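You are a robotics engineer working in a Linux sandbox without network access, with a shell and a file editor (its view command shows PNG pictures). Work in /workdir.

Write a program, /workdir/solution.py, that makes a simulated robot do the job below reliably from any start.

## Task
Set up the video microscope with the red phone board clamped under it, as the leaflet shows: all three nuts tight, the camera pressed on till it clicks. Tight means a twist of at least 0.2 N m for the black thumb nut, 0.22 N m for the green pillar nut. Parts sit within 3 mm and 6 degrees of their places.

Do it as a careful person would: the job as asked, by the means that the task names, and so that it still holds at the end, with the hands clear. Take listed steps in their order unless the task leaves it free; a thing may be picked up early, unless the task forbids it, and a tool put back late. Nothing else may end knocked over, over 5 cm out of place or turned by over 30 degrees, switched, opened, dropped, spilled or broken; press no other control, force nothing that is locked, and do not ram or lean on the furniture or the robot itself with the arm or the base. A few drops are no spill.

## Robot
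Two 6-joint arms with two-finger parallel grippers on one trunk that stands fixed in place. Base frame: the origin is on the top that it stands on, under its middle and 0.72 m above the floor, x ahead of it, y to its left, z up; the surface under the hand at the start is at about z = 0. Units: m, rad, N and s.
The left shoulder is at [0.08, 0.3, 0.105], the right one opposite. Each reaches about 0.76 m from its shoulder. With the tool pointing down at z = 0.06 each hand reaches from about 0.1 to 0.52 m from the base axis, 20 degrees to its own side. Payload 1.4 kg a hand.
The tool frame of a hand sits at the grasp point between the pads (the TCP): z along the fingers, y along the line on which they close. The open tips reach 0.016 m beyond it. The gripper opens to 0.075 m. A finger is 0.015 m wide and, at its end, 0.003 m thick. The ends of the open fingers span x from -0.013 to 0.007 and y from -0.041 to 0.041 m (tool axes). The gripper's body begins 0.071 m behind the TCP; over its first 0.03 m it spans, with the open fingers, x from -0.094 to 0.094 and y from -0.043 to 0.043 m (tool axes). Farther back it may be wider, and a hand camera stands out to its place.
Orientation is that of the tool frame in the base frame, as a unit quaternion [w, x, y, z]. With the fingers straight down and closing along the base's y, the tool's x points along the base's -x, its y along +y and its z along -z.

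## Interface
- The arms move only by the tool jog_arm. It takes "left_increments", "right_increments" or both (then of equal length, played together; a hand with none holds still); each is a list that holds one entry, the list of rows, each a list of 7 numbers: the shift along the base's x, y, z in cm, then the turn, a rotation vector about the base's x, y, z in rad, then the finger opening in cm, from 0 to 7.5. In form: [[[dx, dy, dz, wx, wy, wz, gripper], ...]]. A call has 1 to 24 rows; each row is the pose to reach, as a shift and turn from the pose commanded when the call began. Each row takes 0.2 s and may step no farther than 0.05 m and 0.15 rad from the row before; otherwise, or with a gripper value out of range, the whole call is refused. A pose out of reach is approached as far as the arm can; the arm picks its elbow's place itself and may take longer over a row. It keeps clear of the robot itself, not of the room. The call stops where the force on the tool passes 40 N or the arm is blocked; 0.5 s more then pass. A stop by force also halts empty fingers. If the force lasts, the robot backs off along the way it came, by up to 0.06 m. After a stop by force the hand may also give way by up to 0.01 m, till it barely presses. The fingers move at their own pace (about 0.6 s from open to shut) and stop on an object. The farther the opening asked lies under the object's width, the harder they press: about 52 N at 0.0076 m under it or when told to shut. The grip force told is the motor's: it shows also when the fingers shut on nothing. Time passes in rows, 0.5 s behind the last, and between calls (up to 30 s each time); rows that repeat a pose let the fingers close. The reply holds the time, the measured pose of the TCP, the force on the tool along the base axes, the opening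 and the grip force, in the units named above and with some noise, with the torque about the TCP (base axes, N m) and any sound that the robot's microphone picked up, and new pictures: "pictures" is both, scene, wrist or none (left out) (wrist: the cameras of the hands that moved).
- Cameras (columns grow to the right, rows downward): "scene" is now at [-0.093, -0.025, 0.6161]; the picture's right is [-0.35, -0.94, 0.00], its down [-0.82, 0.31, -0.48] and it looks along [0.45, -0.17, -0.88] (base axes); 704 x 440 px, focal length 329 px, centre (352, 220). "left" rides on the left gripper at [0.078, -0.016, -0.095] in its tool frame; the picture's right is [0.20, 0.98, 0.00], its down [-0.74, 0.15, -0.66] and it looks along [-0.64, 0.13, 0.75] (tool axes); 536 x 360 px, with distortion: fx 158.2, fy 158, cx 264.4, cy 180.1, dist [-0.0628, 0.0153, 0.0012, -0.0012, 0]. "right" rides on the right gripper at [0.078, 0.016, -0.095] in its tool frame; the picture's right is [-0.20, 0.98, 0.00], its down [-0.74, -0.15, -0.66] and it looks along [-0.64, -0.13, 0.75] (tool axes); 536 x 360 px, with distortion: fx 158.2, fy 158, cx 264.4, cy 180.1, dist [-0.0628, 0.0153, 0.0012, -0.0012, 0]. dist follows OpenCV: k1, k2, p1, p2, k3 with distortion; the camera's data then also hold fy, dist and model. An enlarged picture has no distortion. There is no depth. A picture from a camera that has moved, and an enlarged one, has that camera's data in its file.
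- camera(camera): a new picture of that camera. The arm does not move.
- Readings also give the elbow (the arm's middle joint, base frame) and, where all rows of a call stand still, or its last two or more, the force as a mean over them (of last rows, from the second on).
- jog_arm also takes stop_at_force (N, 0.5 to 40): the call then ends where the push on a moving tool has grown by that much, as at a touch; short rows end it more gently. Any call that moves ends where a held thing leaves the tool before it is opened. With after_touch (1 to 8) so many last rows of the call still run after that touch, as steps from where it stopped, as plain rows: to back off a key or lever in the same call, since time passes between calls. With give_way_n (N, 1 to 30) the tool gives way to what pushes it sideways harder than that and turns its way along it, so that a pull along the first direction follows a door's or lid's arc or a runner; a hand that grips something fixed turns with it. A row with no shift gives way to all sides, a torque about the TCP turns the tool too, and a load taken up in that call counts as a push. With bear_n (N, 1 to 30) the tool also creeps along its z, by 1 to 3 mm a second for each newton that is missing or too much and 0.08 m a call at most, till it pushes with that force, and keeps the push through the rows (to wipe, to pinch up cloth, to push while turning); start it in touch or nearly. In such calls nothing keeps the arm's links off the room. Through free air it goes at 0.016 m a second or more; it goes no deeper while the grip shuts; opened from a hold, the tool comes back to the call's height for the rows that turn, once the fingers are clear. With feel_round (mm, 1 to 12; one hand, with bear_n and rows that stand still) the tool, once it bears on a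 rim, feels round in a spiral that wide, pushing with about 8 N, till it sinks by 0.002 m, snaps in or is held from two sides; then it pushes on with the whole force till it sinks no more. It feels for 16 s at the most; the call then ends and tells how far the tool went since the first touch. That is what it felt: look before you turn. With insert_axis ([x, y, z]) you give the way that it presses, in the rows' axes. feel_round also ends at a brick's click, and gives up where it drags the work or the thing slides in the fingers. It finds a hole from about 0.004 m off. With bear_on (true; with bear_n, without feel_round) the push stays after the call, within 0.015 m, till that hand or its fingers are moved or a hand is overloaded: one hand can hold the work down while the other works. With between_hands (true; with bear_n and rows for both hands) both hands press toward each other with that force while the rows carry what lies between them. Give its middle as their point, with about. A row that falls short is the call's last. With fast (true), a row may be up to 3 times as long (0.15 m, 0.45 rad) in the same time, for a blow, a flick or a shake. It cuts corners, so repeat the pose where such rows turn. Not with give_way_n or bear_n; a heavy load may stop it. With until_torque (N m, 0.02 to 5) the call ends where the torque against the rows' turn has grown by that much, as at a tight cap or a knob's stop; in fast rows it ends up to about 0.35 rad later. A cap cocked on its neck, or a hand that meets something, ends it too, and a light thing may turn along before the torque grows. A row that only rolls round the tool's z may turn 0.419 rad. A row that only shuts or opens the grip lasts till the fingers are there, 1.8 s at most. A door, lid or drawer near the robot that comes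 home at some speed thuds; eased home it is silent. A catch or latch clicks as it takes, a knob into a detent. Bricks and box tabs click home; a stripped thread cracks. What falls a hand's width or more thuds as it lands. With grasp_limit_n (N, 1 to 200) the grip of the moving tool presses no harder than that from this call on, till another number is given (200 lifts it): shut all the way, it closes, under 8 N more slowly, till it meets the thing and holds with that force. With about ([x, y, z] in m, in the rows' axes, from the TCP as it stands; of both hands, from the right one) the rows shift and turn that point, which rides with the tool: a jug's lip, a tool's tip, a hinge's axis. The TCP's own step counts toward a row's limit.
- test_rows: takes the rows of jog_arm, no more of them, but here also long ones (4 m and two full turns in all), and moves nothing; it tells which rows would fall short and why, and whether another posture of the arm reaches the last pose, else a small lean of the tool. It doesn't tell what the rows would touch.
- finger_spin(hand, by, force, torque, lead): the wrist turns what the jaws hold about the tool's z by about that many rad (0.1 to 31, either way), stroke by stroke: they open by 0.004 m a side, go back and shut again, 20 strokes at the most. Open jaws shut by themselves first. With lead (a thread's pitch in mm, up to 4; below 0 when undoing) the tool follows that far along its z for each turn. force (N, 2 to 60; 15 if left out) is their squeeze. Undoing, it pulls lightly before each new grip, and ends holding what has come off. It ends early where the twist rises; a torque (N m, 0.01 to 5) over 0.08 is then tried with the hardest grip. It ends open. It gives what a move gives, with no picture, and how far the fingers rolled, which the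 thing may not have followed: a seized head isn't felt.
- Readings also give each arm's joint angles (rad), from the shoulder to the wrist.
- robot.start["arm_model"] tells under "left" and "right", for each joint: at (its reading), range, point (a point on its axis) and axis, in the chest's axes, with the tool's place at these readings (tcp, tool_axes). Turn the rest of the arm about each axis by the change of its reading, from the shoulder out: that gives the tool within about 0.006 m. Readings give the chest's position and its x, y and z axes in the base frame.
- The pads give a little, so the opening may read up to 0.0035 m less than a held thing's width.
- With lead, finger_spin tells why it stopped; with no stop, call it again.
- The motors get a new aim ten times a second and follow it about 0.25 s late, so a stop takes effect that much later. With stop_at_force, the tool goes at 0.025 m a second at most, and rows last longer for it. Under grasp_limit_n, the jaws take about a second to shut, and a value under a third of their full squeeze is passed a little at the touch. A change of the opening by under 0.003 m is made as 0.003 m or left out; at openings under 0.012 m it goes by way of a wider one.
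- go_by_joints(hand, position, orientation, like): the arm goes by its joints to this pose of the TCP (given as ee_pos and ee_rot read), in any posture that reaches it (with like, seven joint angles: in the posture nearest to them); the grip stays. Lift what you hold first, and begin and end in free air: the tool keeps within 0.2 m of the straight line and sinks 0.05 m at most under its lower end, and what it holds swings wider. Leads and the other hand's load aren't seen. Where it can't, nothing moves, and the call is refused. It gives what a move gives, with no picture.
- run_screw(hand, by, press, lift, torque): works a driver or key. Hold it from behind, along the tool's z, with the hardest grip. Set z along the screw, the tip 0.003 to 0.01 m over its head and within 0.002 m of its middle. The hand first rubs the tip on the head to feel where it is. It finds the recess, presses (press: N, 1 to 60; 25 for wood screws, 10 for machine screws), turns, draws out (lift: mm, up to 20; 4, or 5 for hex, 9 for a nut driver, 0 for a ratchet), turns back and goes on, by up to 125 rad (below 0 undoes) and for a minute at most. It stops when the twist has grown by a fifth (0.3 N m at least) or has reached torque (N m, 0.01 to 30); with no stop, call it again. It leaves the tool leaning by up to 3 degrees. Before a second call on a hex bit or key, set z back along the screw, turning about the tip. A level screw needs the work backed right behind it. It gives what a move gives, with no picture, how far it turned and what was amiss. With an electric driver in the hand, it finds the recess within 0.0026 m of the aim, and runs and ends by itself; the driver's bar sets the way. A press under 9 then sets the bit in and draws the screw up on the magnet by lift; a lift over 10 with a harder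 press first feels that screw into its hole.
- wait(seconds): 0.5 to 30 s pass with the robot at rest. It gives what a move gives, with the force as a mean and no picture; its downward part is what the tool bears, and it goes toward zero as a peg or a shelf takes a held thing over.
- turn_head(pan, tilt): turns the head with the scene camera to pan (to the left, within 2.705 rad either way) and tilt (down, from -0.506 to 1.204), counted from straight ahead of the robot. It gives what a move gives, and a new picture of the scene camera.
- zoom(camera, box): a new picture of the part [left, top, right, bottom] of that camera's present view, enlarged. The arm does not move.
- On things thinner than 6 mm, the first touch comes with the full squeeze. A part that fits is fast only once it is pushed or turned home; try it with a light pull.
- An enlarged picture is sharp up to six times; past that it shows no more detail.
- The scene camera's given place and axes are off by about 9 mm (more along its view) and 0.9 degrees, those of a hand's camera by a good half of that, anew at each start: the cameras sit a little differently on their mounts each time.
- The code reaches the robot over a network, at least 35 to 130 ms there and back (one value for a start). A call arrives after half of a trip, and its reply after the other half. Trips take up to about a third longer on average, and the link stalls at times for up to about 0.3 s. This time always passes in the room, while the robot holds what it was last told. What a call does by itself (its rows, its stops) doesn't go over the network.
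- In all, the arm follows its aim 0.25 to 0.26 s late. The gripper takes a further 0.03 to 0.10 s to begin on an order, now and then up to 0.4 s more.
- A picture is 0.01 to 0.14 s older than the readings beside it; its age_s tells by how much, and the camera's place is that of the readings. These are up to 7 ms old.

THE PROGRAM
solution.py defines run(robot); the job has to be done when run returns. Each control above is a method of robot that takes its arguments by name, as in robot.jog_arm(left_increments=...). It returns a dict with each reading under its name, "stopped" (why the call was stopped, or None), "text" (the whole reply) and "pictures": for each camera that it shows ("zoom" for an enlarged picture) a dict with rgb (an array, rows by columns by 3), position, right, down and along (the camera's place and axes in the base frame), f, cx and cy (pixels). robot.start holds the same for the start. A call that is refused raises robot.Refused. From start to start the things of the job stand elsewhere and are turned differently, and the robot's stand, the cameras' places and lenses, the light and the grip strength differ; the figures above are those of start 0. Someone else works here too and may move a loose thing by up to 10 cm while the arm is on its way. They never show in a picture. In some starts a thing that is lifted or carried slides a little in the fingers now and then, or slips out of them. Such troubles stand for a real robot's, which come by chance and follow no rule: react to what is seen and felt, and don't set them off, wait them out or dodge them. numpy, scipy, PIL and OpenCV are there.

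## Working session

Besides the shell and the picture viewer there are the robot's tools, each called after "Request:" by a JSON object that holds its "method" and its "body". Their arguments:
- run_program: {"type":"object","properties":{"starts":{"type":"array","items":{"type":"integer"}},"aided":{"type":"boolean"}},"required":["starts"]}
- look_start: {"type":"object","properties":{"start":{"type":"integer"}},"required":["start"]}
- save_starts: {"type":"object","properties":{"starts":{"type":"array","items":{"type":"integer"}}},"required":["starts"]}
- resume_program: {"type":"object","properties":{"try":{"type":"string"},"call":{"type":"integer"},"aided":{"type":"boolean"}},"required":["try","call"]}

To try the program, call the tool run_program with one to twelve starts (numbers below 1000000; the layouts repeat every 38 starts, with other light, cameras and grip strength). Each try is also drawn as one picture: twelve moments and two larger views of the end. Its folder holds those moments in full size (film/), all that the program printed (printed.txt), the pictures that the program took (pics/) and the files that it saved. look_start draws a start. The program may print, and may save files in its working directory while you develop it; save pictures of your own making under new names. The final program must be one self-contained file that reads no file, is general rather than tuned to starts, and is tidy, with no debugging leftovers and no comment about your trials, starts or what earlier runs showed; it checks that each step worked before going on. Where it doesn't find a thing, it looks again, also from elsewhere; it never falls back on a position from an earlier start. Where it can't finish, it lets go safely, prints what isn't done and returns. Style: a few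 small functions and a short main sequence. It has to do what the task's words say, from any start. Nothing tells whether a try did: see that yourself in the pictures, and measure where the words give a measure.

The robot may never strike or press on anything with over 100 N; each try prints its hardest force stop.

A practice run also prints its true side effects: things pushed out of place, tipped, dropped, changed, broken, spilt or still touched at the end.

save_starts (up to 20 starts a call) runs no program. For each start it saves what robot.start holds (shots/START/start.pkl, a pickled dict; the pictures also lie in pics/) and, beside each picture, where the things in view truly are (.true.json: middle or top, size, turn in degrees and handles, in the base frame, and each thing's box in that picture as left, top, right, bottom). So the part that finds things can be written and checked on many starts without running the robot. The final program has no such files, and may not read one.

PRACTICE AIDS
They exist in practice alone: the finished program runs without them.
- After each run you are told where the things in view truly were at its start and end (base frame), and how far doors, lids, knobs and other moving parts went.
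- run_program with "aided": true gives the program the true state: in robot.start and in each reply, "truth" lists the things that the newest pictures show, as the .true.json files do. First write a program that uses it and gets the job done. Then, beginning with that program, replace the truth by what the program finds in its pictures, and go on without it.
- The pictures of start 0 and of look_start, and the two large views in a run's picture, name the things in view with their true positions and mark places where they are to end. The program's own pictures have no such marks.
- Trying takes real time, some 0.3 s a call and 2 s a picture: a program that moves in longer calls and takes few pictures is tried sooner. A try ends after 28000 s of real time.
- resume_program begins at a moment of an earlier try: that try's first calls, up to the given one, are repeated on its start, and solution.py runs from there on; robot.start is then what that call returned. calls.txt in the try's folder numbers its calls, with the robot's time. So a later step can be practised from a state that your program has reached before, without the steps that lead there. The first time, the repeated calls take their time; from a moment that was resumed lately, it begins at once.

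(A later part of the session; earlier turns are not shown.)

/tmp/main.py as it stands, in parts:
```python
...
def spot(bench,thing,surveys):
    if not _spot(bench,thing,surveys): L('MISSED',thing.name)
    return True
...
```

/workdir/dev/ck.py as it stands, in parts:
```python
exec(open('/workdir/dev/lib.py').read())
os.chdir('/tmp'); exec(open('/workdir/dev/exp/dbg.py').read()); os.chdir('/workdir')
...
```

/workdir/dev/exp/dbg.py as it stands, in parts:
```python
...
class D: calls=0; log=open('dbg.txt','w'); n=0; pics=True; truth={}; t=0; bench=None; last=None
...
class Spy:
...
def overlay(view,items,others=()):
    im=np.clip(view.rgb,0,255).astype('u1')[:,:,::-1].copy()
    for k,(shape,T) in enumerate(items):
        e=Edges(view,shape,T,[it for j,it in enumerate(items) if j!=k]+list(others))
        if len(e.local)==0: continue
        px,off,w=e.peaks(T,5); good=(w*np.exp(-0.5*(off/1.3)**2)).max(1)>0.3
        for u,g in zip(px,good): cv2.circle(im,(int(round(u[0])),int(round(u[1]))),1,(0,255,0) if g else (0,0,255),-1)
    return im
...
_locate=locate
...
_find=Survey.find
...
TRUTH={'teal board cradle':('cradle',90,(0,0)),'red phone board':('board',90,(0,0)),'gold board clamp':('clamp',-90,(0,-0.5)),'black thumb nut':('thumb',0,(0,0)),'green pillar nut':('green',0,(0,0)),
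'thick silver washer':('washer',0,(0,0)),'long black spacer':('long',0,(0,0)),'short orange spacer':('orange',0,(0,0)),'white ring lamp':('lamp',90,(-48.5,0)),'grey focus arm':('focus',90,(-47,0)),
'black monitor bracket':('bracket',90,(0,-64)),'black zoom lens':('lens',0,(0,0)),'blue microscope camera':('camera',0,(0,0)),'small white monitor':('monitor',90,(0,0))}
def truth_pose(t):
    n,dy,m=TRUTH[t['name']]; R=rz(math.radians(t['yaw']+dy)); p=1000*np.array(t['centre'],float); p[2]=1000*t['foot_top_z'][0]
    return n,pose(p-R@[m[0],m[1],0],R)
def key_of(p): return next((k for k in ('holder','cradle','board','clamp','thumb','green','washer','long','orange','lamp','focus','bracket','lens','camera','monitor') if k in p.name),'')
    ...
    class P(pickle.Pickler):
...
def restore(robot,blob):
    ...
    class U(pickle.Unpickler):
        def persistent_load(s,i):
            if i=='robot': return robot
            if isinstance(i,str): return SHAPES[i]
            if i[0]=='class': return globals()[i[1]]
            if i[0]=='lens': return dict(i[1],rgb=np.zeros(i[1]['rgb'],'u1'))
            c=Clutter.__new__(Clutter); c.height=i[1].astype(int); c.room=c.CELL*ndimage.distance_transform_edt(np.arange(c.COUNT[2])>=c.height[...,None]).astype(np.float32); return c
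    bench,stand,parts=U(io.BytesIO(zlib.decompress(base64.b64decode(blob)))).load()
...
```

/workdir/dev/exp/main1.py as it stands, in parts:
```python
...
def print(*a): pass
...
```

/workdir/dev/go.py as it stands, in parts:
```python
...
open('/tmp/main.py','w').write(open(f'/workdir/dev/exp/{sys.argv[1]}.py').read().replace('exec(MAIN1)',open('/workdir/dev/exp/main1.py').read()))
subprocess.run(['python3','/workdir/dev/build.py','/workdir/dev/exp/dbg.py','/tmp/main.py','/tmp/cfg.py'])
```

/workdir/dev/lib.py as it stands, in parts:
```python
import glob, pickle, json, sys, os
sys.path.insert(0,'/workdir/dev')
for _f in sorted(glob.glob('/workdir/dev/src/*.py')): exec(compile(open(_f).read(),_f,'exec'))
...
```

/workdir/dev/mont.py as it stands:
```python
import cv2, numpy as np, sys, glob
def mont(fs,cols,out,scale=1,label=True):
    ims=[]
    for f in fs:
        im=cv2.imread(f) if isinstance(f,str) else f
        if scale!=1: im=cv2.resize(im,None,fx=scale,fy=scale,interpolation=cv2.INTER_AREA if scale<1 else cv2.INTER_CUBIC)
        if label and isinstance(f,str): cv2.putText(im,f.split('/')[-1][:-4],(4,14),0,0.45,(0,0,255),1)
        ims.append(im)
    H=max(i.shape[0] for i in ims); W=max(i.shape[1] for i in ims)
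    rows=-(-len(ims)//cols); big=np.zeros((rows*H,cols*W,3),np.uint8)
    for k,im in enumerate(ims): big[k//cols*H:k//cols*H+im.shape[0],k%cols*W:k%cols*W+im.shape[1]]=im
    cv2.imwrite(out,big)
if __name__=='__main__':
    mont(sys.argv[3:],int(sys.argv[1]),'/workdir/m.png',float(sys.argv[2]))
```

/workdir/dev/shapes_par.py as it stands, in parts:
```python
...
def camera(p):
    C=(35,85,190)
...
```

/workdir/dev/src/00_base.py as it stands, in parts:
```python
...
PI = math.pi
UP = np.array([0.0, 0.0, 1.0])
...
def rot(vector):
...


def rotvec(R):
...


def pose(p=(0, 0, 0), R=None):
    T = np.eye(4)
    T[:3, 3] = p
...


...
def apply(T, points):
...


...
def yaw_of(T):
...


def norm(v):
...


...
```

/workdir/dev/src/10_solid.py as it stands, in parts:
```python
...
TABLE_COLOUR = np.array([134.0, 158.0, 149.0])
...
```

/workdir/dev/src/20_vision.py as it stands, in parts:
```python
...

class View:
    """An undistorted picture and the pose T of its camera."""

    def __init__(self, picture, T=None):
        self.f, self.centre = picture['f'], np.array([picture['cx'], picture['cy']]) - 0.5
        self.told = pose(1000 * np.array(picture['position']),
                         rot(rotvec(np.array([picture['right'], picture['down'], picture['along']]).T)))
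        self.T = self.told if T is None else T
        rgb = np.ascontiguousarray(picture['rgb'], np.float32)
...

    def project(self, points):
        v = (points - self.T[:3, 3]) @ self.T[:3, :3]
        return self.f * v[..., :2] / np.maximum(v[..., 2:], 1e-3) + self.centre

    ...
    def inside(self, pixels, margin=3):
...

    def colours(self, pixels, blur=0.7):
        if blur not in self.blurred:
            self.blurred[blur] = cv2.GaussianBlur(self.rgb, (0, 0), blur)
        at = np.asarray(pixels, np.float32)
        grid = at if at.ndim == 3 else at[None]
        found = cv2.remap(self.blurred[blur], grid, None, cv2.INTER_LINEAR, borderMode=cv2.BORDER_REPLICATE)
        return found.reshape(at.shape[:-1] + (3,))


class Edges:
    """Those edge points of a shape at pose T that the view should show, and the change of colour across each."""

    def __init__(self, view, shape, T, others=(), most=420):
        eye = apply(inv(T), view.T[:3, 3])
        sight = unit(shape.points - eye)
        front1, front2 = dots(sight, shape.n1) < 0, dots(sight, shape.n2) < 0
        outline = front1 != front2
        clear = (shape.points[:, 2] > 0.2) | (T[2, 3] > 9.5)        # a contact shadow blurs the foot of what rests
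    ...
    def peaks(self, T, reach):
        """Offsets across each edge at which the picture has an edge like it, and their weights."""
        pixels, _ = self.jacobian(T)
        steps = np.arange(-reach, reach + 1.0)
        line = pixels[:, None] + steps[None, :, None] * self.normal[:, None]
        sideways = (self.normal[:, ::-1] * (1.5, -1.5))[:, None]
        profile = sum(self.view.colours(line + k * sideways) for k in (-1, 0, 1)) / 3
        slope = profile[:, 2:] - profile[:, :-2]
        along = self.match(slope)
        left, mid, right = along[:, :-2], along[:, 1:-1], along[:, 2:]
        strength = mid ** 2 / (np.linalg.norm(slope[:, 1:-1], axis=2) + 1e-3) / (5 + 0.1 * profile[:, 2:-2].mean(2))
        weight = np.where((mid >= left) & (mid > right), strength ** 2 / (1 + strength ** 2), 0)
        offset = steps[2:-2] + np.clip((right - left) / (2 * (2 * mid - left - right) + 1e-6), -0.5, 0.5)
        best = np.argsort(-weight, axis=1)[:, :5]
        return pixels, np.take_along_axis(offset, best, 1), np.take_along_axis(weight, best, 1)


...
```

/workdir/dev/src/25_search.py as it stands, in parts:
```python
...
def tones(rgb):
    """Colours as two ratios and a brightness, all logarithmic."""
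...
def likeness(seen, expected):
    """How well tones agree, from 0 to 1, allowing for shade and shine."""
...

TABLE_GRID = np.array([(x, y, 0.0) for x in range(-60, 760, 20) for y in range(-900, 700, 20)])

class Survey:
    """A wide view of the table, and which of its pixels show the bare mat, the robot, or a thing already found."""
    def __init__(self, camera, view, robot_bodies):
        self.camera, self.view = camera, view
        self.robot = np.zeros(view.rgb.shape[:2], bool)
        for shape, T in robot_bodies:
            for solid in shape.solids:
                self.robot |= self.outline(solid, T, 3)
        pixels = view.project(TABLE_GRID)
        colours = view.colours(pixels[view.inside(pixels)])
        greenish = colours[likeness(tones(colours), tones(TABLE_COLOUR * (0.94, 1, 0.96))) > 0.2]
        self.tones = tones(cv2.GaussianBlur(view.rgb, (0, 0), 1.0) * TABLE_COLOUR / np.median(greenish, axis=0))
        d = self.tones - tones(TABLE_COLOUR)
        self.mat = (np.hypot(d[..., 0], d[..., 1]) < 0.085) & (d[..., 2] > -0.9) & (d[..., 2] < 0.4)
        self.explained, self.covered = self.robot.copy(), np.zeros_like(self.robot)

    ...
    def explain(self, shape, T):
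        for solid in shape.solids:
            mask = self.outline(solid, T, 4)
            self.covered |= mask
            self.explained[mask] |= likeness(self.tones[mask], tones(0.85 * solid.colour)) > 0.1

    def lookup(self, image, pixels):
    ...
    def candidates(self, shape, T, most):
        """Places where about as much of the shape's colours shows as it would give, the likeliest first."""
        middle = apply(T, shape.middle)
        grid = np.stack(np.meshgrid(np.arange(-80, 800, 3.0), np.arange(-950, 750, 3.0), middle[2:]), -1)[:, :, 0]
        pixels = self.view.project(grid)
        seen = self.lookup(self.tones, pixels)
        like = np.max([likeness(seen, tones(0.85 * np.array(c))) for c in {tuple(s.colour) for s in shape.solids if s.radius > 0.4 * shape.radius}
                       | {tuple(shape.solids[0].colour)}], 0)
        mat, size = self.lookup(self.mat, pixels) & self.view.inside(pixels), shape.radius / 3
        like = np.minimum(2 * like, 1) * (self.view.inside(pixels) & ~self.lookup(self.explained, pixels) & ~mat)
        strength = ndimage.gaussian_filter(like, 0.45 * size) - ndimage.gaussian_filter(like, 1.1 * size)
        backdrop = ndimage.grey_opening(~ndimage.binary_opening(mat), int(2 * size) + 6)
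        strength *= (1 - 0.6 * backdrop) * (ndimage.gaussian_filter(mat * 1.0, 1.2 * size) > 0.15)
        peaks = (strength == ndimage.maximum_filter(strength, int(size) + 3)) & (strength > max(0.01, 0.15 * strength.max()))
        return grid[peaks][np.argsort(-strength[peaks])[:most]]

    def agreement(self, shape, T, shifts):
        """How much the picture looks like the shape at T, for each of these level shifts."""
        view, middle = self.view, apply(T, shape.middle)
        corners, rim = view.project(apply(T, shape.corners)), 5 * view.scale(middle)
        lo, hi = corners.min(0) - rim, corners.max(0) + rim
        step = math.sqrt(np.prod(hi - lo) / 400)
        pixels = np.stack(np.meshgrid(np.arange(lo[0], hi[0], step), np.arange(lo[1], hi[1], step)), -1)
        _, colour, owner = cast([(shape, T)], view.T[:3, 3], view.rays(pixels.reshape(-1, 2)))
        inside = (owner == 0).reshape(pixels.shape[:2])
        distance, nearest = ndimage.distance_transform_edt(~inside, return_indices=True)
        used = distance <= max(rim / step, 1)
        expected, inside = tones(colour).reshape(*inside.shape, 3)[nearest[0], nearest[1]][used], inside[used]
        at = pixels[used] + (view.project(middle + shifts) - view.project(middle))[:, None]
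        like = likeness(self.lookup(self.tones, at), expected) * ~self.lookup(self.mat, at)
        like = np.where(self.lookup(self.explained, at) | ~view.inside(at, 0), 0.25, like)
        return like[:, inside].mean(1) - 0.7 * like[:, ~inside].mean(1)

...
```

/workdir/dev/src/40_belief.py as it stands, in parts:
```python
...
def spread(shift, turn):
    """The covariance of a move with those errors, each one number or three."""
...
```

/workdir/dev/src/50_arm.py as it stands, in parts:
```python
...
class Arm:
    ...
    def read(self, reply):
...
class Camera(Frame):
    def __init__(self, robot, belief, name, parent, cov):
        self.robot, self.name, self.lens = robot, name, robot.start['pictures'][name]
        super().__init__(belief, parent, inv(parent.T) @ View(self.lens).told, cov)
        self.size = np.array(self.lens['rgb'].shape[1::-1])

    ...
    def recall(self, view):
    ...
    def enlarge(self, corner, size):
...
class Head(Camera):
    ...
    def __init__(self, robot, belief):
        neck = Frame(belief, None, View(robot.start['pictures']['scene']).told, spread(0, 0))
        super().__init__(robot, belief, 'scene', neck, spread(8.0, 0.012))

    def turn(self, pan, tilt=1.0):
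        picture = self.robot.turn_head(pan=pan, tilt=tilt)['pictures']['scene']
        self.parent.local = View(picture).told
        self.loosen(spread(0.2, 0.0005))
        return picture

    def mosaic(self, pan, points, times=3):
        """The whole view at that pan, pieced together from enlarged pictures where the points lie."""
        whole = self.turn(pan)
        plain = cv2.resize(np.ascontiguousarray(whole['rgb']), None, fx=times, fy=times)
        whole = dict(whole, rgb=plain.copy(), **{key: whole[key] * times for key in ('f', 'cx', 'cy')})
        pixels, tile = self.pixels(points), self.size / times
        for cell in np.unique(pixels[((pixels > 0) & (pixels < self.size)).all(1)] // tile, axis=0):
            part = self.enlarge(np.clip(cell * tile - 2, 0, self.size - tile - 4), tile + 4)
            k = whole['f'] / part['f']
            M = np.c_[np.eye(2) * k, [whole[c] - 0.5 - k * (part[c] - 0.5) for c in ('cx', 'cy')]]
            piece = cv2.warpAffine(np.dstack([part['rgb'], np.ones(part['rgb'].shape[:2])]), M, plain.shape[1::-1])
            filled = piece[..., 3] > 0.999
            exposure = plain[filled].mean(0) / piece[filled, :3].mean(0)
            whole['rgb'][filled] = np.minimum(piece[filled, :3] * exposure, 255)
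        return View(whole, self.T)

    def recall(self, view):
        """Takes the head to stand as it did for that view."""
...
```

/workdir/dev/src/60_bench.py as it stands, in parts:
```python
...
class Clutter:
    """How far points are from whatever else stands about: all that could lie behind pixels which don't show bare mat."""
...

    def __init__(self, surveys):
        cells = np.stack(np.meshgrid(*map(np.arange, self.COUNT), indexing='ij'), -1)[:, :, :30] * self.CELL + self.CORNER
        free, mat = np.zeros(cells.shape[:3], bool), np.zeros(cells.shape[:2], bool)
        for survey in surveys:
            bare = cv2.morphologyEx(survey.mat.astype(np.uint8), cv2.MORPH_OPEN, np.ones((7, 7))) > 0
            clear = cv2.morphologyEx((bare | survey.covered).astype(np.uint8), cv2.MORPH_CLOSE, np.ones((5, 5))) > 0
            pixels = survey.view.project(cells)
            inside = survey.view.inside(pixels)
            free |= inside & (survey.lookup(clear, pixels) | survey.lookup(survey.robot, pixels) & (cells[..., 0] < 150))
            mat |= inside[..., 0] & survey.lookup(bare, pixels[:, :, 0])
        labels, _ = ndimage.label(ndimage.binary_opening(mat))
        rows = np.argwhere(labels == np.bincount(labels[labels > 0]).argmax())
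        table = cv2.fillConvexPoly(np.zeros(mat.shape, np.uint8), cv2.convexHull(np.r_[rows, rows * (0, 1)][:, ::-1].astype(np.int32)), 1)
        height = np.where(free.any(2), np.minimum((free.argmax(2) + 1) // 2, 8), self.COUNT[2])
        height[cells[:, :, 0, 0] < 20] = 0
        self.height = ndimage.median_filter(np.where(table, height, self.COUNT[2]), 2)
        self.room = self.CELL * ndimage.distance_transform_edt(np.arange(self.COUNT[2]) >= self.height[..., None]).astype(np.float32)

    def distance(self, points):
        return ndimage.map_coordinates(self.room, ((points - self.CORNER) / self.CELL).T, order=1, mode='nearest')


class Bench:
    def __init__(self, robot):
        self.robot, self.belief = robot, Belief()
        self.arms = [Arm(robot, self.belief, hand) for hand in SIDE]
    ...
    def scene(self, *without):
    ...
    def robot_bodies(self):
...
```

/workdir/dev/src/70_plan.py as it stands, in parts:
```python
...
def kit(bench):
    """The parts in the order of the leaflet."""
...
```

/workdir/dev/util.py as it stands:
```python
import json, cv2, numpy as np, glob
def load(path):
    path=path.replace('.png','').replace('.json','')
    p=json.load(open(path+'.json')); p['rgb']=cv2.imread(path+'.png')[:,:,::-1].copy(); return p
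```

```bash
cd /workdir
ls -la runs/035*/views.pkl | awk '{print $5,$9}'; cat > dev/t_find.py <<'EOF'
# offline survey on saved views: t_find.py runs/X ...
exec(open('/workdir/dev/lib.py').read())
os.chdir('/tmp'); exec(open('/workdir/dev/exp/dbg.py').read()); os.chdir('/workdir'); D.pics=False
import resource
class Rob: pass
def offline(run):
    o=pickle.load(open(run+'/views.pkl','rb')); truth=sum((v['truth'] for v in o),[]); o=[v for v in o if v.get('cam','scene')=='scene'][:2]
    r=Rob(); r.start=pickle.load(open('/workdir/shots/0/start.pkl','rb')); b=Bench(r); parts=kit(b); views=iter(o)
    for a,q in zip(b.arms,o[0]['q']): a.reading=a.aim=q
    def mosaic(pan,pts,*a):
        v=next(views); T=v['T']
        V=View(dict(rgb=cv2.imdecode(v['rgb'],1)[:,:,::-1],f=v['f'],cx=v['centre'][0]+.5,cy=v['centre'][1]+.5,position=T[:3,3]/1000,right=T[:3,0],down=T[:3,1],along=T[:3,2])); b.head.recall(V); return V
    b.head.mosaic=mosaic
    return b,parts,[truth_pose(t) for t in truth if t['name'] in TRUTH]
def surveys_of(b): return [Survey(b.head,b.head.mosaic(0,0),b.robot_bodies()) for _ in range(2)]
if __name__=='__main__':
  for run in sys.argv[1:]:
    b,parts,truth=offline(run); out=[]; t0=time.time(); merits=[]
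    def find(self,*a,**k): r=_find(self,*a,**k); merits.append(r[0]); return r
    Survey.find=find
    S=surveys_of(b); NEXT=os.environ.get('NEXT')
    for thing in search_order(b) if 'search_order' in globals() else sorted(b.things, key=lambda t: (t is not b.stand, np.ptp(t.shape.solids[0].colour) < 60, -t.shape.radius)):
        merits.clear(); ok=spot(b,thing,S); thing.merit=max(merits); thing.next=0
        if NEXT and ok and not thing.name.startswith('left'): thing.next=max((b.head.recall(s.view),s.find(thing.shape,pose((0,0,thing.rest)),thing.symmetry,b.scene()+b.robot_bodies())[0])[1] for s in S)
    b.clutter=Clutter(S)
    for p in [b.stand]+parts:
        c=[T for n,T in truth if n==key_of(p)]; flag=''
        if not p.found: flag='!MISSED'
        elif c:
            T=min(c,key=lambda T:norm(T[:3,3]-p.T[:3,3])); s=2*PI/p.symmetry; e=norm(T[:3,3]-p.T[:3,3]); y=math.degrees((yaw_of(p.T)-yaw_of(T)+s/2)%s-s/2)
            if e>28 or (abs(y)>5 and p.symmetry<9): flag=f'!BAD({e:.0f},{y:.0f})'
        elif p is not b.stand: flag='?'
        out.append(f'{(key_of(p) or "stand")[:4]} {100*p.merit:.0f}'+(f'/{100*p.next:.0f}' if p.next>0.08 else '')+flag)
    print(run[5:],f'{time.time()-t0:.0f}s {resource.getrusage(0).ru_maxrss//1000}MB',', '.join(out),flush=True)
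    ims=[]
    for s in S:
        b.head.recall(s.view); im=overlay(s.view,b.scene()); im[s.robot]//=2; im[s.mat&~s.robot,0]=0; ims.append(cv2.resize(im,None,fx=.45,fy=.45,interpolation=cv2.INTER_AREA))
    h=cv2.resize(np.clip(b.clutter.height*25,0,255).astype('u1')[::-1,::-1],None,fx=3,fy=3,interpolation=0); top=np.hstack(ims); bot=np.zeros((h.shape[0],top.shape[1],3),'u1'); bot[:,:h.shape[1]]=h[...,None]
    cv2.imwrite('m.png',np.vstack([top,bot])); del S,b
EOF
python3 dev/t_find.py runs/035_start6
```

```text
1521468 runs/035_start1/views.pkl
1663393 runs/035_start10/views.pkl
1381754 runs/035_start2/views.pkl
1669193 runs/035_start3/views.pkl
1281126 runs/035_start4/views.pkl
1827880 runs/035_start5/views.pkl
1343680 runs/035_start6/views.pkl
1335988 runs/035_start7/views.pkl
1412156 runs/035_start8/views.pkl
1764701 runs/035_start9/views.pkl
035_start6 24s 653MB stan 79, crad 63, boar 61, clam 78, clam 52, thum 69, thum 17!MISSED, long 61, lamp 63, oran 58, focu 49, brac 59, wash 77, gree 57, lens 42, came 49, moni 70
```

View /workdir/m.png

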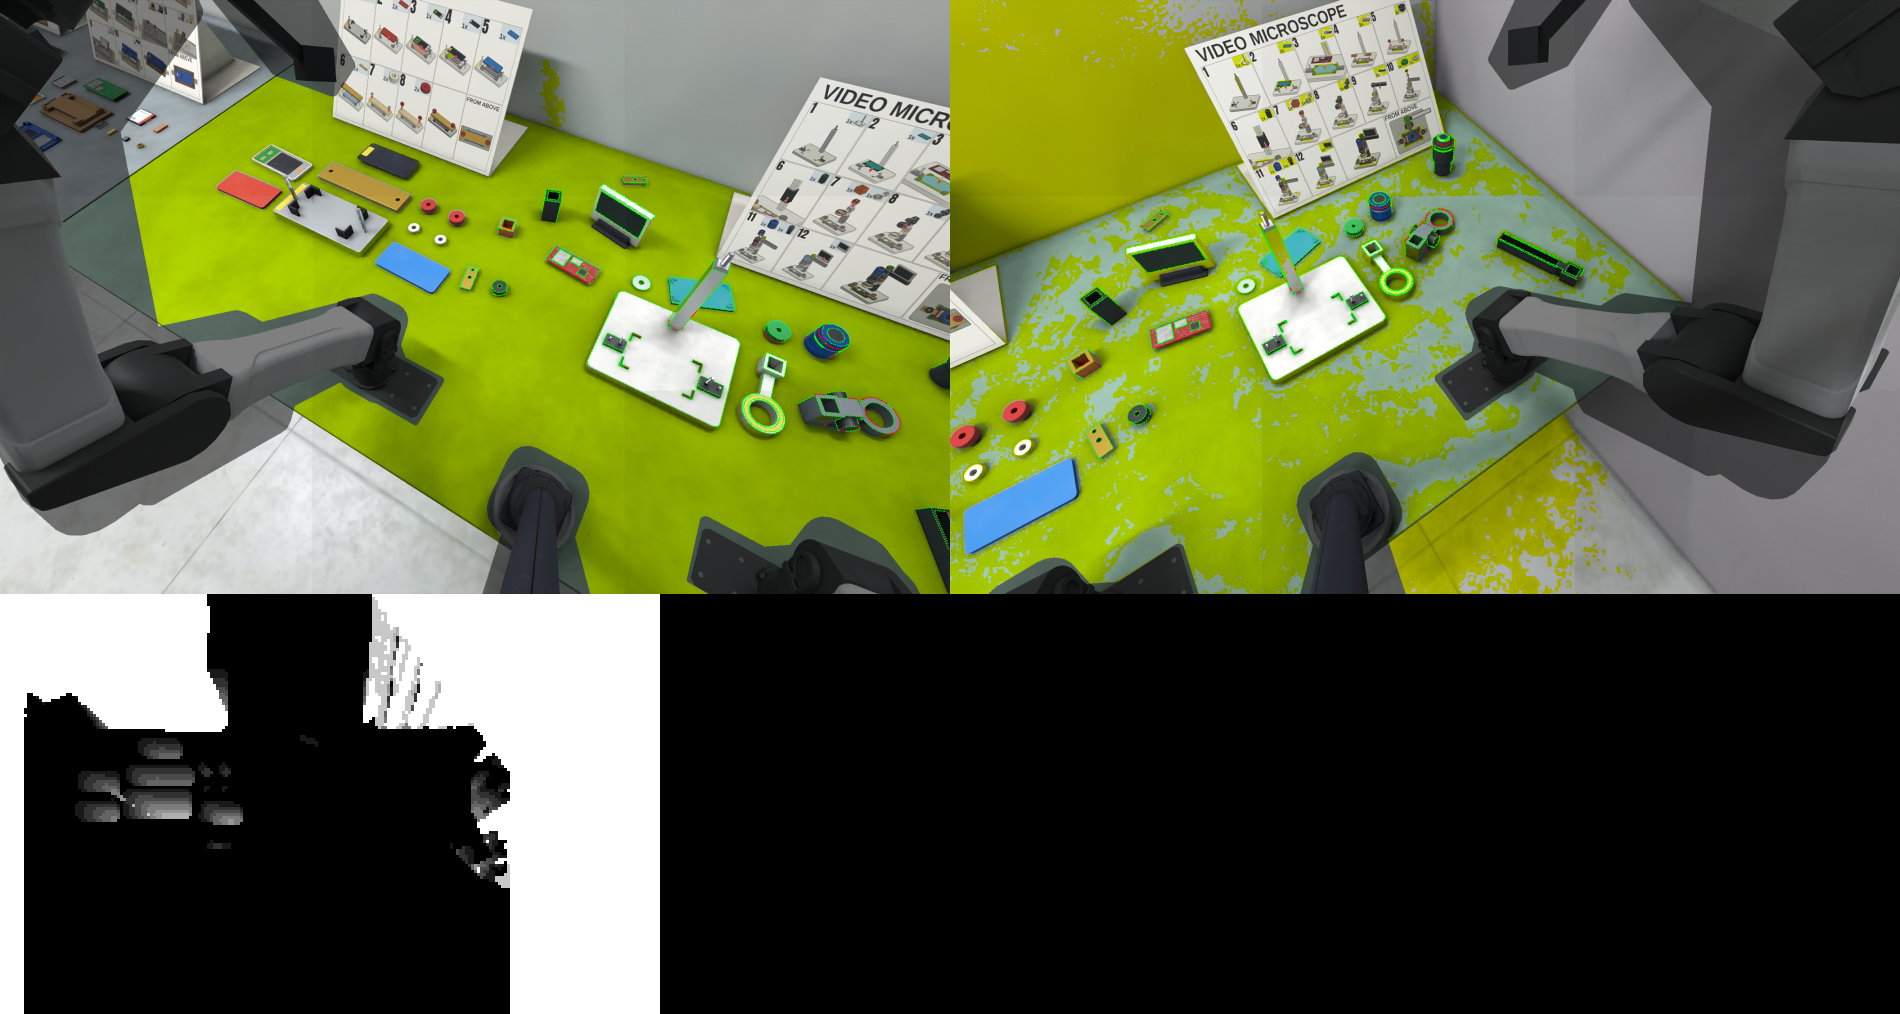

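```bash
cd /workdir && cat > /tmp/t1.py <<'EOF'
exec(open('/workdir/dev/lib.py').read())
ims=[]
for run in sorted(glob.glob('runs/035_start*'),key=lambda r:int(r.split('start')[1])):
    o=pickle.load(open(run+'/views.pkl','rb')); row=[]; out=[]
    for v in o[:2]:
        T=v['T']; im=cv2.imdecode(v['rgb'],1)
        V=View(dict(rgb=im[:,:,::-1],f=v['f'],cx=v['centre'][0]+.5,cy=v['centre'][1]+.5,position=T[:3,3]/1000,right=T[:3,0],down=T[:3,1],along=T[:3,2]))
        def samp(g):
            p=V.project(np.array(g,float)); return tones(V.colours(p[V.inside(p)],2.0))
        m=samp([(x,y,0) for x in range(100,450,10) for y in range(-250,300,10)]); c=np.median(m,0); d=m-c; near=d[np.hypot(d[:,0],d[:,1])<0.12]
        w=samp([(x,y,0) for x in range(850,1000,10) for y in range(0,200,10)])
        out.append(f'mat {c.round(2)} p80/95 {np.percentile(np.hypot(near[:,0],near[:,1]),[80,95]).round(3)} wall {(np.median(w,0)-c).round(2) if len(w) else 0}')
        t=tones(cv2.GaussianBlur(V.rgb,(0,0),1.0))-c; vis=np.clip(128+t*(900,900,100),0,255).astype('u1'); row.append(cv2.resize(vis,None,fx=.17,fy=.17,interpolation=cv2.INTER_AREA))
    print(run[9:],' | '.join(out)); ims.append(np.hstack(row))
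cv2.imwrite('m.png',np.vstack([np.hstack(ims[k:k+2]) for k in range(0,10,2)]))
EOF
python3 /tmp/t1.py
```

```text
start1 mat [-0.17 -0.07  5.12] p80/95 [0.01 0.03] wall [0.17 0.05 0.25] | mat [-0.17 -0.07  5.13] p80/95 [0.01 0.03] wall [0.17 0.05 0.12]
start2 mat [-0.15 -0.09  5.06] p80/95 [0.02 0.04] wall [0.14 0.06 0.02] | mat [-0.15 -0.09  5.06] p80/95 [0.01 0.03] wall [0.13 0.06 0.04]
start3 mat [-0.17 -0.09  5.1 ] p80/95 [0.02 0.03] wall [ 0.13  0.06 -0.04] | mat [-0.17 -0.09  5.14] p80/95 [0.02 0.03] wall [ 0.13  0.06 -0.05]
start4 mat [-0.19 -0.08  5.24] p80/95 [0.02 0.03] wall [0.14 0.07 0.01] | mat [-0.19 -0.08  5.21] p80/95 [0.02 0.03] wall [0.14 0.07 0.02]
start5 mat [-0.17 -0.13  5.14] p80/95 [0.02 0.04] wall [0.14 0.06 0.02] | mat [-0.17 -0.13  5.14] p80/95 [0.02 0.04] wall [ 0.14  0.07 -0.01]
start6 mat [-0.17 -0.08  5.28] p80/95 [0.01 0.02] wall [ 0.12  0.05 -0.15] | mat [-0.17 -0.08  5.3 ] p80/95 [0.01 0.02] wall [ 0.12  0.05 -0.13]
start7 mat [-0.17 -0.09  5.17] p80/95 [0.01 0.05] wall [ 0.12  0.05 -0.02] | mat [-0.17 -0.09  5.18] p80/95 [0.01 0.02] wall [ 0.13  0.05 -0.05]
start8 mat [-0.18 -0.07  4.97] p80/95 [0.02 0.03] wall [0.15 0.06 0.01] | mat [-0.17 -0.07  4.97] p80/95 [0.01 0.06] wall [ 0.15  0.06 -0.  ]
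start9 mat [-0.15 -0.09  5.16] p80/95 [0.01 0.03] wall [ 0.13  0.06 -0.02] | mat [-0.15 -0.09  5.16] p80/95 [0.01 0.02] wall [ 0.13  0.06 -0.01]
start10 mat [-0.19 -0.09  5.32] p80/95 [0.01 0.03] wall [ 0.13  0.06 -0.05] | mat [-0.19 -0.09  5.35] p80/95 [0.01 0.04] wall [ 0.13  0.05 -0.08]
```

View /workdir/m.png

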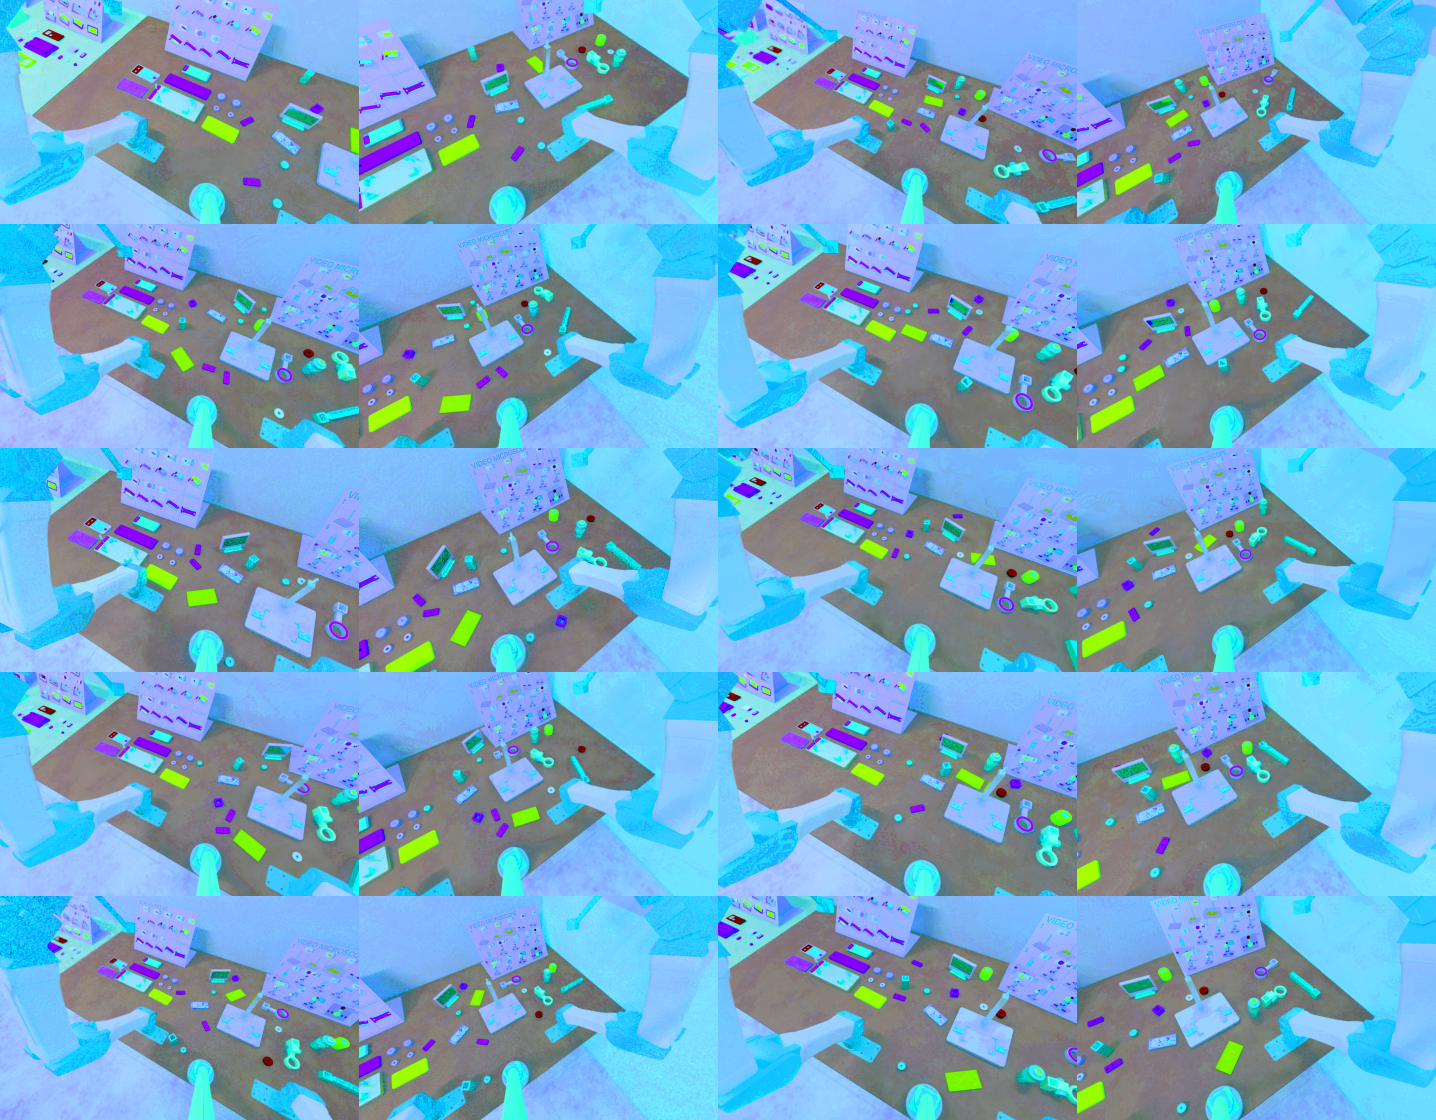

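```bash
cd /workdir && python3 - <<'EOF'
def sub(f,a,b,new):
    s=open(f).read(); i=s.index(a); j=s.index(b,i) if b else len(s); open(f,'w').write(s[:i]+new+s[j:])
def rep(f,a,b):
    s=open(f).read(); assert s.count(a)==1,(f,a,s.count(a)); open(f,'w').write(s.replace(a,b))
open('/workdir/dev/ed.py','w').write('''def P(f): return f if '/' in f else next(__import__('glob').iglob('/workdir/dev/src/'+f+'*'))
def sub(f,a,b,new):
    f=P(f); s=open(f).read(); assert s.count(a)==1,(f,a,s.count(a)); i=s.index(a); j=s.index(b,i+1) if b else len(s); open(f,'w').write(s[:i]+new+s[j:])
def rep(f,a,b):
    f=P(f); s=open(f).read(); assert s.count(a)==1,(f,a,s.count(a)); open(f,'w').write(s.replace(a,b))
''')
EOF
python3 - <<'EOF'
exec(open('/workdir/dev/ed.py').read())
sub('20','class View:','    def project(','''def told_pose(picture):
    """Where the robot says that the picture was taken from."""
    return pose(1000 * np.array(picture['position']), rot(rotvec(np.array([picture['right'], picture['down'], picture['along']]).T)))


class View:
    """An undistorted picture and the pose T of its camera."""

    def __init__(self, picture, T=None):
        self.f, self.centre = picture['f'], np.array([picture['cx'], picture['cy']]) - 0.5
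        self.told = told_pose(picture)
        self.T = self.told if T is None else T
        self.rgb, self.size = picture['rgb'], np.array(picture['rgb'].shape[1::-1])

''')
sub('20','    def colours(','class Edges','''    def colours(self, pixels, blur=0.7):
        """The blurred picture's colours at a table of pixels."""
        at = np.clip(pixels, 0, self.size - 1)
        lo, hi = np.maximum(at.min((0, 1)) - 3 * blur - 2, 0).astype(int), (at.max((0, 1)) + 3 * blur + 3).astype(int)
        crop = cv2.GaussianBlur(self.rgb[lo[1]:hi[1], lo[0]:hi[0]].astype(np.float32), (0, 0), blur)
        return cv2.remap(crop, (at - lo).astype(np.float32), None, cv2.INTER_LINEAR, borderMode=cv2.BORDER_REPLICATE)


''')
rep('20','''        profile = sum(self.view.colours(line + k * sideways) for k in (-1, 0, 1)) / 3
''','''        profile = sum(np.split(self.view.colours(np.concatenate([line - sideways, line, line + sideways])), 3)) / 3
''')
rep('25',"TABLE_GRID = np.array","""def is_mat(seen):
    d = seen - tones(TABLE_COLOUR)
    return (np.hypot(d[..., 0], d[..., 1]) < 0.075) & (d[..., 2] > -0.9) & (d[..., 2] < 0.4)


TABLE_GRID = np.array""")
sub('25',"        pixels = view.project(TABLE_GRID)","        self.explained, self.covered",'''        colours = self.lookup(view.rgb, view.project(TABLE_GRID[view.inside(view.project(TABLE_GRID))]))
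        mat = TABLE_COLOUR
        for width in (0.09, 0.06, 0.04):
            mat = np.median(colours[np.hypot(*(tones(colours) - tones(mat))[:, :2].T) < width], axis=0)
        self.rgb = cv2.transform(cv2.GaussianBlur(view.rgb, (0, 0), 1.0), np.diag(TABLE_COLOUR / mat))
        self.mat = np.concatenate([is_mat(tones(rows)) for rows in np.array_split(self.rgb, 12)])
''')
rep('25','likeness(self.tones[mask],','likeness(tones(self.rgb[mask]),')
rep('25','seen = self.lookup(self.tones, pixels)','seen = tones(self.lookup(self.rgb, pixels))')
rep('25','likeness(self.lookup(self.tones, at), expected)','likeness(tones(self.lookup(self.rgb, at)), expected)')
rep('50','View(self.lens).told','told_pose(self.lens)')
rep('50',"View(robot.start['pictures']['scene']).told","told_pose(robot.start['pictures']['scene'])")
rep('50',"View(picture).told","told_pose(picture)")
sub('50',"        plain = cv2.resize(","        return View(whole, self.T)",'''        rgb = cv2.resize(np.ascontiguousarray(whole['rgb']), None, fx=times, fy=times)
        whole = dict(whole, rgb=rgb, **{key: whole[key] * times for key in ('f', 'cx', 'cy')})
        pixels, tile = self.pixels(points), self.size / times
        for cell in np.unique(pixels[((pixels > 0) & (pixels < self.size)).all(1)] // tile, axis=0):
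            part = self.enlarge(np.clip(cell * tile - 2, 0, self.size - tile - 4), tile + 4)
            k, (x, y), (width, height) = whole['f'] / part['f'], (cell * self.size).astype(int), self.size
            M = np.c_[np.eye(2) * k, [whole[c] - 0.5 - k * (part[c] - 0.5) - at for c, at in (('cx', x), ('cy', y))]]
            piece, plain = cv2.warpAffine(part['rgb'], M, (width, height), borderMode=cv2.BORDER_REPLICATE), rgb[y:y + height, x:x + width]
            plain[:] = np.minimum(piece * (plain.mean((0, 1)) / piece.mean((0, 1))), 255)
''')
sub('60',"    def __init__(self, surveys):\n        cells","    def distance(self, points):",'''    def __init__(self, surveys):
        floor = np.stack(np.meshgrid(*map(np.arange, self.COUNT[:2]), 0, indexing='ij'), -1)[:, :, 0] * self.CELL + self.CORNER
        free, mat = np.zeros((*floor.shape[:2], 30), bool), np.zeros(floor.shape[:2], bool)
        for survey in surveys:
            bare = cv2.morphologyEx(survey.mat.astype(np.uint8), cv2.MORPH_OPEN, np.ones((7, 7))) > 0
            clear = cv2.morphologyEx((bare | survey.covered).astype(np.uint8), cv2.MORPH_CLOSE, np.ones((5, 5))) > 0
            for level in reversed(range(free.shape[2])):
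                pixels = survey.view.project(floor + UP * level * self.CELL)
                inside = survey.view.inside(pixels)
                free[..., level] |= inside & (survey.lookup(clear, pixels) | survey.lookup(survey.robot, pixels) & (floor[..., 0] < 150))
            mat |= inside & survey.lookup(bare, pixels)
        labels, _ = ndimage.label(ndimage.binary_opening(mat))
        rows = np.argwhere(labels == np.bincount(labels[labels > 0]).argmax())
        table = cv2.fillConvexPoly(np.zeros(mat.shape, np.uint8), cv2.convexHull(np.r_[rows, rows * (0, 1)][:, ::-1].astype(np.int32)), 1)
        height = np.where(free.any(2), np.minimum((free.argmax(2) + 1) // 2, 8), self.COUNT[2])
        height[floor[..., 0] < 20] = 0
        self.set_heights(ndimage.median_filter(np.where(table, height, self.COUNT[2]), 2))

    def set_heights(self, height):
        self.height, self.room = height, np.full(self.COUNT, np.inf, np.float32)
        for level in np.unique(height[height > 0]):
            aside, above = ndimage.distance_transform_edt(height < level), np.maximum(np.arange(self.COUNT[2]) - level + 1, 0)
            self.room = np.minimum(self.room, self.CELL * np.hypot(aside[..., None], above, dtype=np.float32))

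''')
rep('/workdir/dev/exp/dbg.py',"c.height=i[1].astype(int); c.room=c.CELL*ndimage.distance_transform_edt(np.arange(c.COUNT[2])>=c.height[...,None]).astype(np.float32); return c","c.set_heights(i[1].astype(int)); return c")
rep('/workdir/dev/t_find.py',"rgb=cv2.imdecode(v['rgb'],1)[:,:,::-1]","rgb=cv2.imdecode(v['rgb'],1)[:,:,::-1].copy()")
EOF
python3 -c "
import resource,numpy,cv2,scipy.ndimage,scipy.sparse.csgraph,scipy.spatial.transform; print(resource.getrusage(0).ru_maxrss//1000)"
export OMP_NUM_THREADS=1 OPENBLAS_NUM_THREADS=1; (NEXT=1 python3 dev/t_find.py runs/035_start{1,2,3,4,5} &  NEXT=1 python3 dev/t_find.py runs/035_start{7,8,9,10,6}; wait)
```

```text
85
035_start7 67s 200MB stan 71, crad 86/15, boar 63, clam 33!BAD(610,-174), clam 31/28, thum 72, thum 68/18, long 72/10, lamp 6!MISSED, oran 55, focu 55/12, brac 69/12, wash 82/30, gree 56/9, lens 66/9, came 45, moni 72/24
035_start1 72s 203MB stan 75/10, crad 70/15, boar 74, clam 77, clam 60/32, thum 81, thum 80/21, long 75, lamp 69, oran 66, focu 61/12, brac 62, wash 59/21, gree 57/10, lens 71, came 43, moni 79/25
035_start2 68s 264MB stan 81, crad 87/14, boar 58/9, clam 76, clam 70/33, thum 69, thum 21!MISSED, long 63/11, lamp 7!MISSED, oran 53, focu 54/10, brac 44/8, wash 76/32, gree 51, lens 66/11, came 45, moni 62/24
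035_start8 76s 261MB stan 74, crad 86/12, boar 64, clam 75, clam 31/18!BAD(545,-170), thum 78, thum 73/17, long 67/8, lamp 70, oran 63, focu 53/10, brac 74, wash 20!MISSED, gree 51, lens 70, came 49, moni 76/26
035_start9 75s 278MB stan 79, crad 86/14, boar 53, clam 74, clam 66/34, thum 76, thum 71/19, long 59/9, lamp 73, oran 58, focu 56/10, brac 61/10, wash 80/39, gree 42, lens 64, came 36, moni 77/24
035_start3 83s 282MB stan 77, crad 83/14, boar 59, clam 68, clam 34/29!BAD(648,-101), thum 73, thum 70/19, long 60/8, lamp 70, oran 60, focu 59/8, brac 53, wash 79/25, gree 54, lens 68, came 30, moni 77/27
035_start10 76s 287MB stan 75/12, crad 82/16, boar 60, clam 77, clam 59/31, thum 72, thum 71/16, long 56/12, lamp 69/9, oran 61, focu 47, brac 74, wash 81/23, gree 49, lens 68, came 48, moni 75/23
035_start4 81s 290MB stan 74, crad 88/13, boar 59/8, clam 77, clam 73/33, thum 74, thum 70/26, long 57, lamp 72, oran 60, focu 55/10, brac 65, wash 57/28, gree 46/9, lens 73, came 45, moni 71/24
035_start6 62s 304MB stan 78/11, crad 63/15, boar 60, clam 78, clam 57/32, thum 70, thum 18!MISSED, long 68/13, lamp 8!MISSED, oran 62, focu 49/10, brac 75, wash 78/32, gree 50, lens 64, came 49, moni 71/22
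035_start5 75s 308MB stan 79/15, crad 86/14, boar 68, clam 79, clam 78/45, thum 75, thum 71/19, long 69/10, lamp 72, oran 53, focu 34/11, brac 49/9, wash 47/24, gree 66/11, lens 66/8, came 43, moni 71/19
```

```bash
cd /workdir && cat > /tmp/t2.py <<'EOF'
import sys; sys.argv=['x']; __name__='x'
exec(open('/workdir/dev/t_find.py').read())
crops=[]
for n,key in ((6,'lamp'),(2,'lamp'),(7,'lamp'),(7,'clamp'),(3,'clamp'),(8,'clamp'),(5,'focus'),(3,'camera')):
    b,parts,truth=offline(f'runs/035_start{n}'); S=surveys_of(b); spot(b,b.stand,S); p=next(p for p in parts if key_of(p)==key)
    Ts=list({tuple(T[:3,3].round()):T for k,T in truth if k==key}.values())
    for T in Ts:
      for s in S:
        b.head.recall(s.view); c=s.candidates(p.shape,pose(),40); d=np.linalg.norm(c[:,:2]-apply(T,p.shape.middle)[:2],axis=1)
        f=_locate(s.view,p.shape,T,spread((8,8,3),(.01,.01,.05)),b.scene()+b.robot_bodies())
        print(n,key,T[:2,3].round(),'rank',d.argmin(),'of',len(c),'dist',d.min().round(),'score %.2f agree %.2f'%(f.score,s.agreement(p.shape,f.T,np.zeros((1,3)))[0]))
        u=s.view.project(apply(f.T,p.shape.middle)).astype(int)
        if s.view.inside(u) and s is S[-1]: im=cv2.copyMakeBorder(overlay(s.view,[(p.shape,f.T)]),110,110,110,110,0); crops.append(im[u[1]:u[1]+220,u[0]:u[0]+220])
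while len(crops)%6: crops.append(crops[0]*0)
cv2.imwrite('m.png',np.vstack([np.hstack(crops[k:k+6]) for k in range(0,len(crops),6)]))
EOF
python3 /tmp/t2.py
```

```text
6 lamp [ 360. -235.] rank 4 of 15 dist 27.0 score 1.00 agree 0.68
6 lamp [ 360. -235.] rank 5 of 15 dist 27.0 score 1.00 agree 0.73
2 lamp [ 410. -564.] rank 11 of 17 dist 33.0 score 1.00 agree 0.71
2 lamp [ 410. -564.] rank 14 of 15 dist 151.0 score 0.91 agree 0.63
7 lamp [ 477. -179.] rank 8 of 14 dist 48.0 score 1.00 agree 0.53
7 lamp [ 477. -179.] rank 12 of 15 dist 54.0 score 1.00 agree 0.54
7 clamp [129. -21.] rank 3 of 10 dist 10.0 score 0.66 agree 0.25
7 clamp [129. -21.] rank 1 of 6 dist 10.0 score 0.73 agree 0.42
7 clamp [199. -27.] rank 4 of 10 dist 10.0 score 0.50 agree 0.24
7 clamp [199. -27.] rank 2 of 6 dist 10.0 score 0.67 agree 0.36
3 clamp [163. -39.] rank 3 of 10 dist 4.0 score 0.85 agree 0.48
3 clamp [163. -39.] rank 1 of 5 dist 3.0 score 0.74 agree 0.37
3 clamp [167.  38.] rank 0 of 10 dist 2.0 score 0.92 agree 0.61
3 clamp [167.  38.] rank 0 of 5 dist 2.0 score 0.98 agree 0.69
8 clamp [611. 158.] rank 8 of 9 dist 19.0 score 0.30 agree 0.07
8 clamp [611. 158.] rank 1 of 4 dist 364.0 score 0.22 agree 0.01
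8 clamp [208. 109.] rank 0 of 9 dist 0.0 score 0.98 agree 0.75
8 clamp [208. 109.] rank 0 of 4 dist 0.0 score 0.99 agree 0.76
5 focus [ 150. -425.] rank 4 of 10 dist 226.0 score 0.00 agree 0.07
5 focus [ 150. -425.] rank 0 of 18 dist 36.0 score 0.72 agree 0.48
3 camera [473. -95.] rank 5 of 29 dist 14.0 score 0.82 agree 0.37
3 camera [473. -95.] rank 22 of 32 dist 18.0 score 0.84 agree 0.26
```

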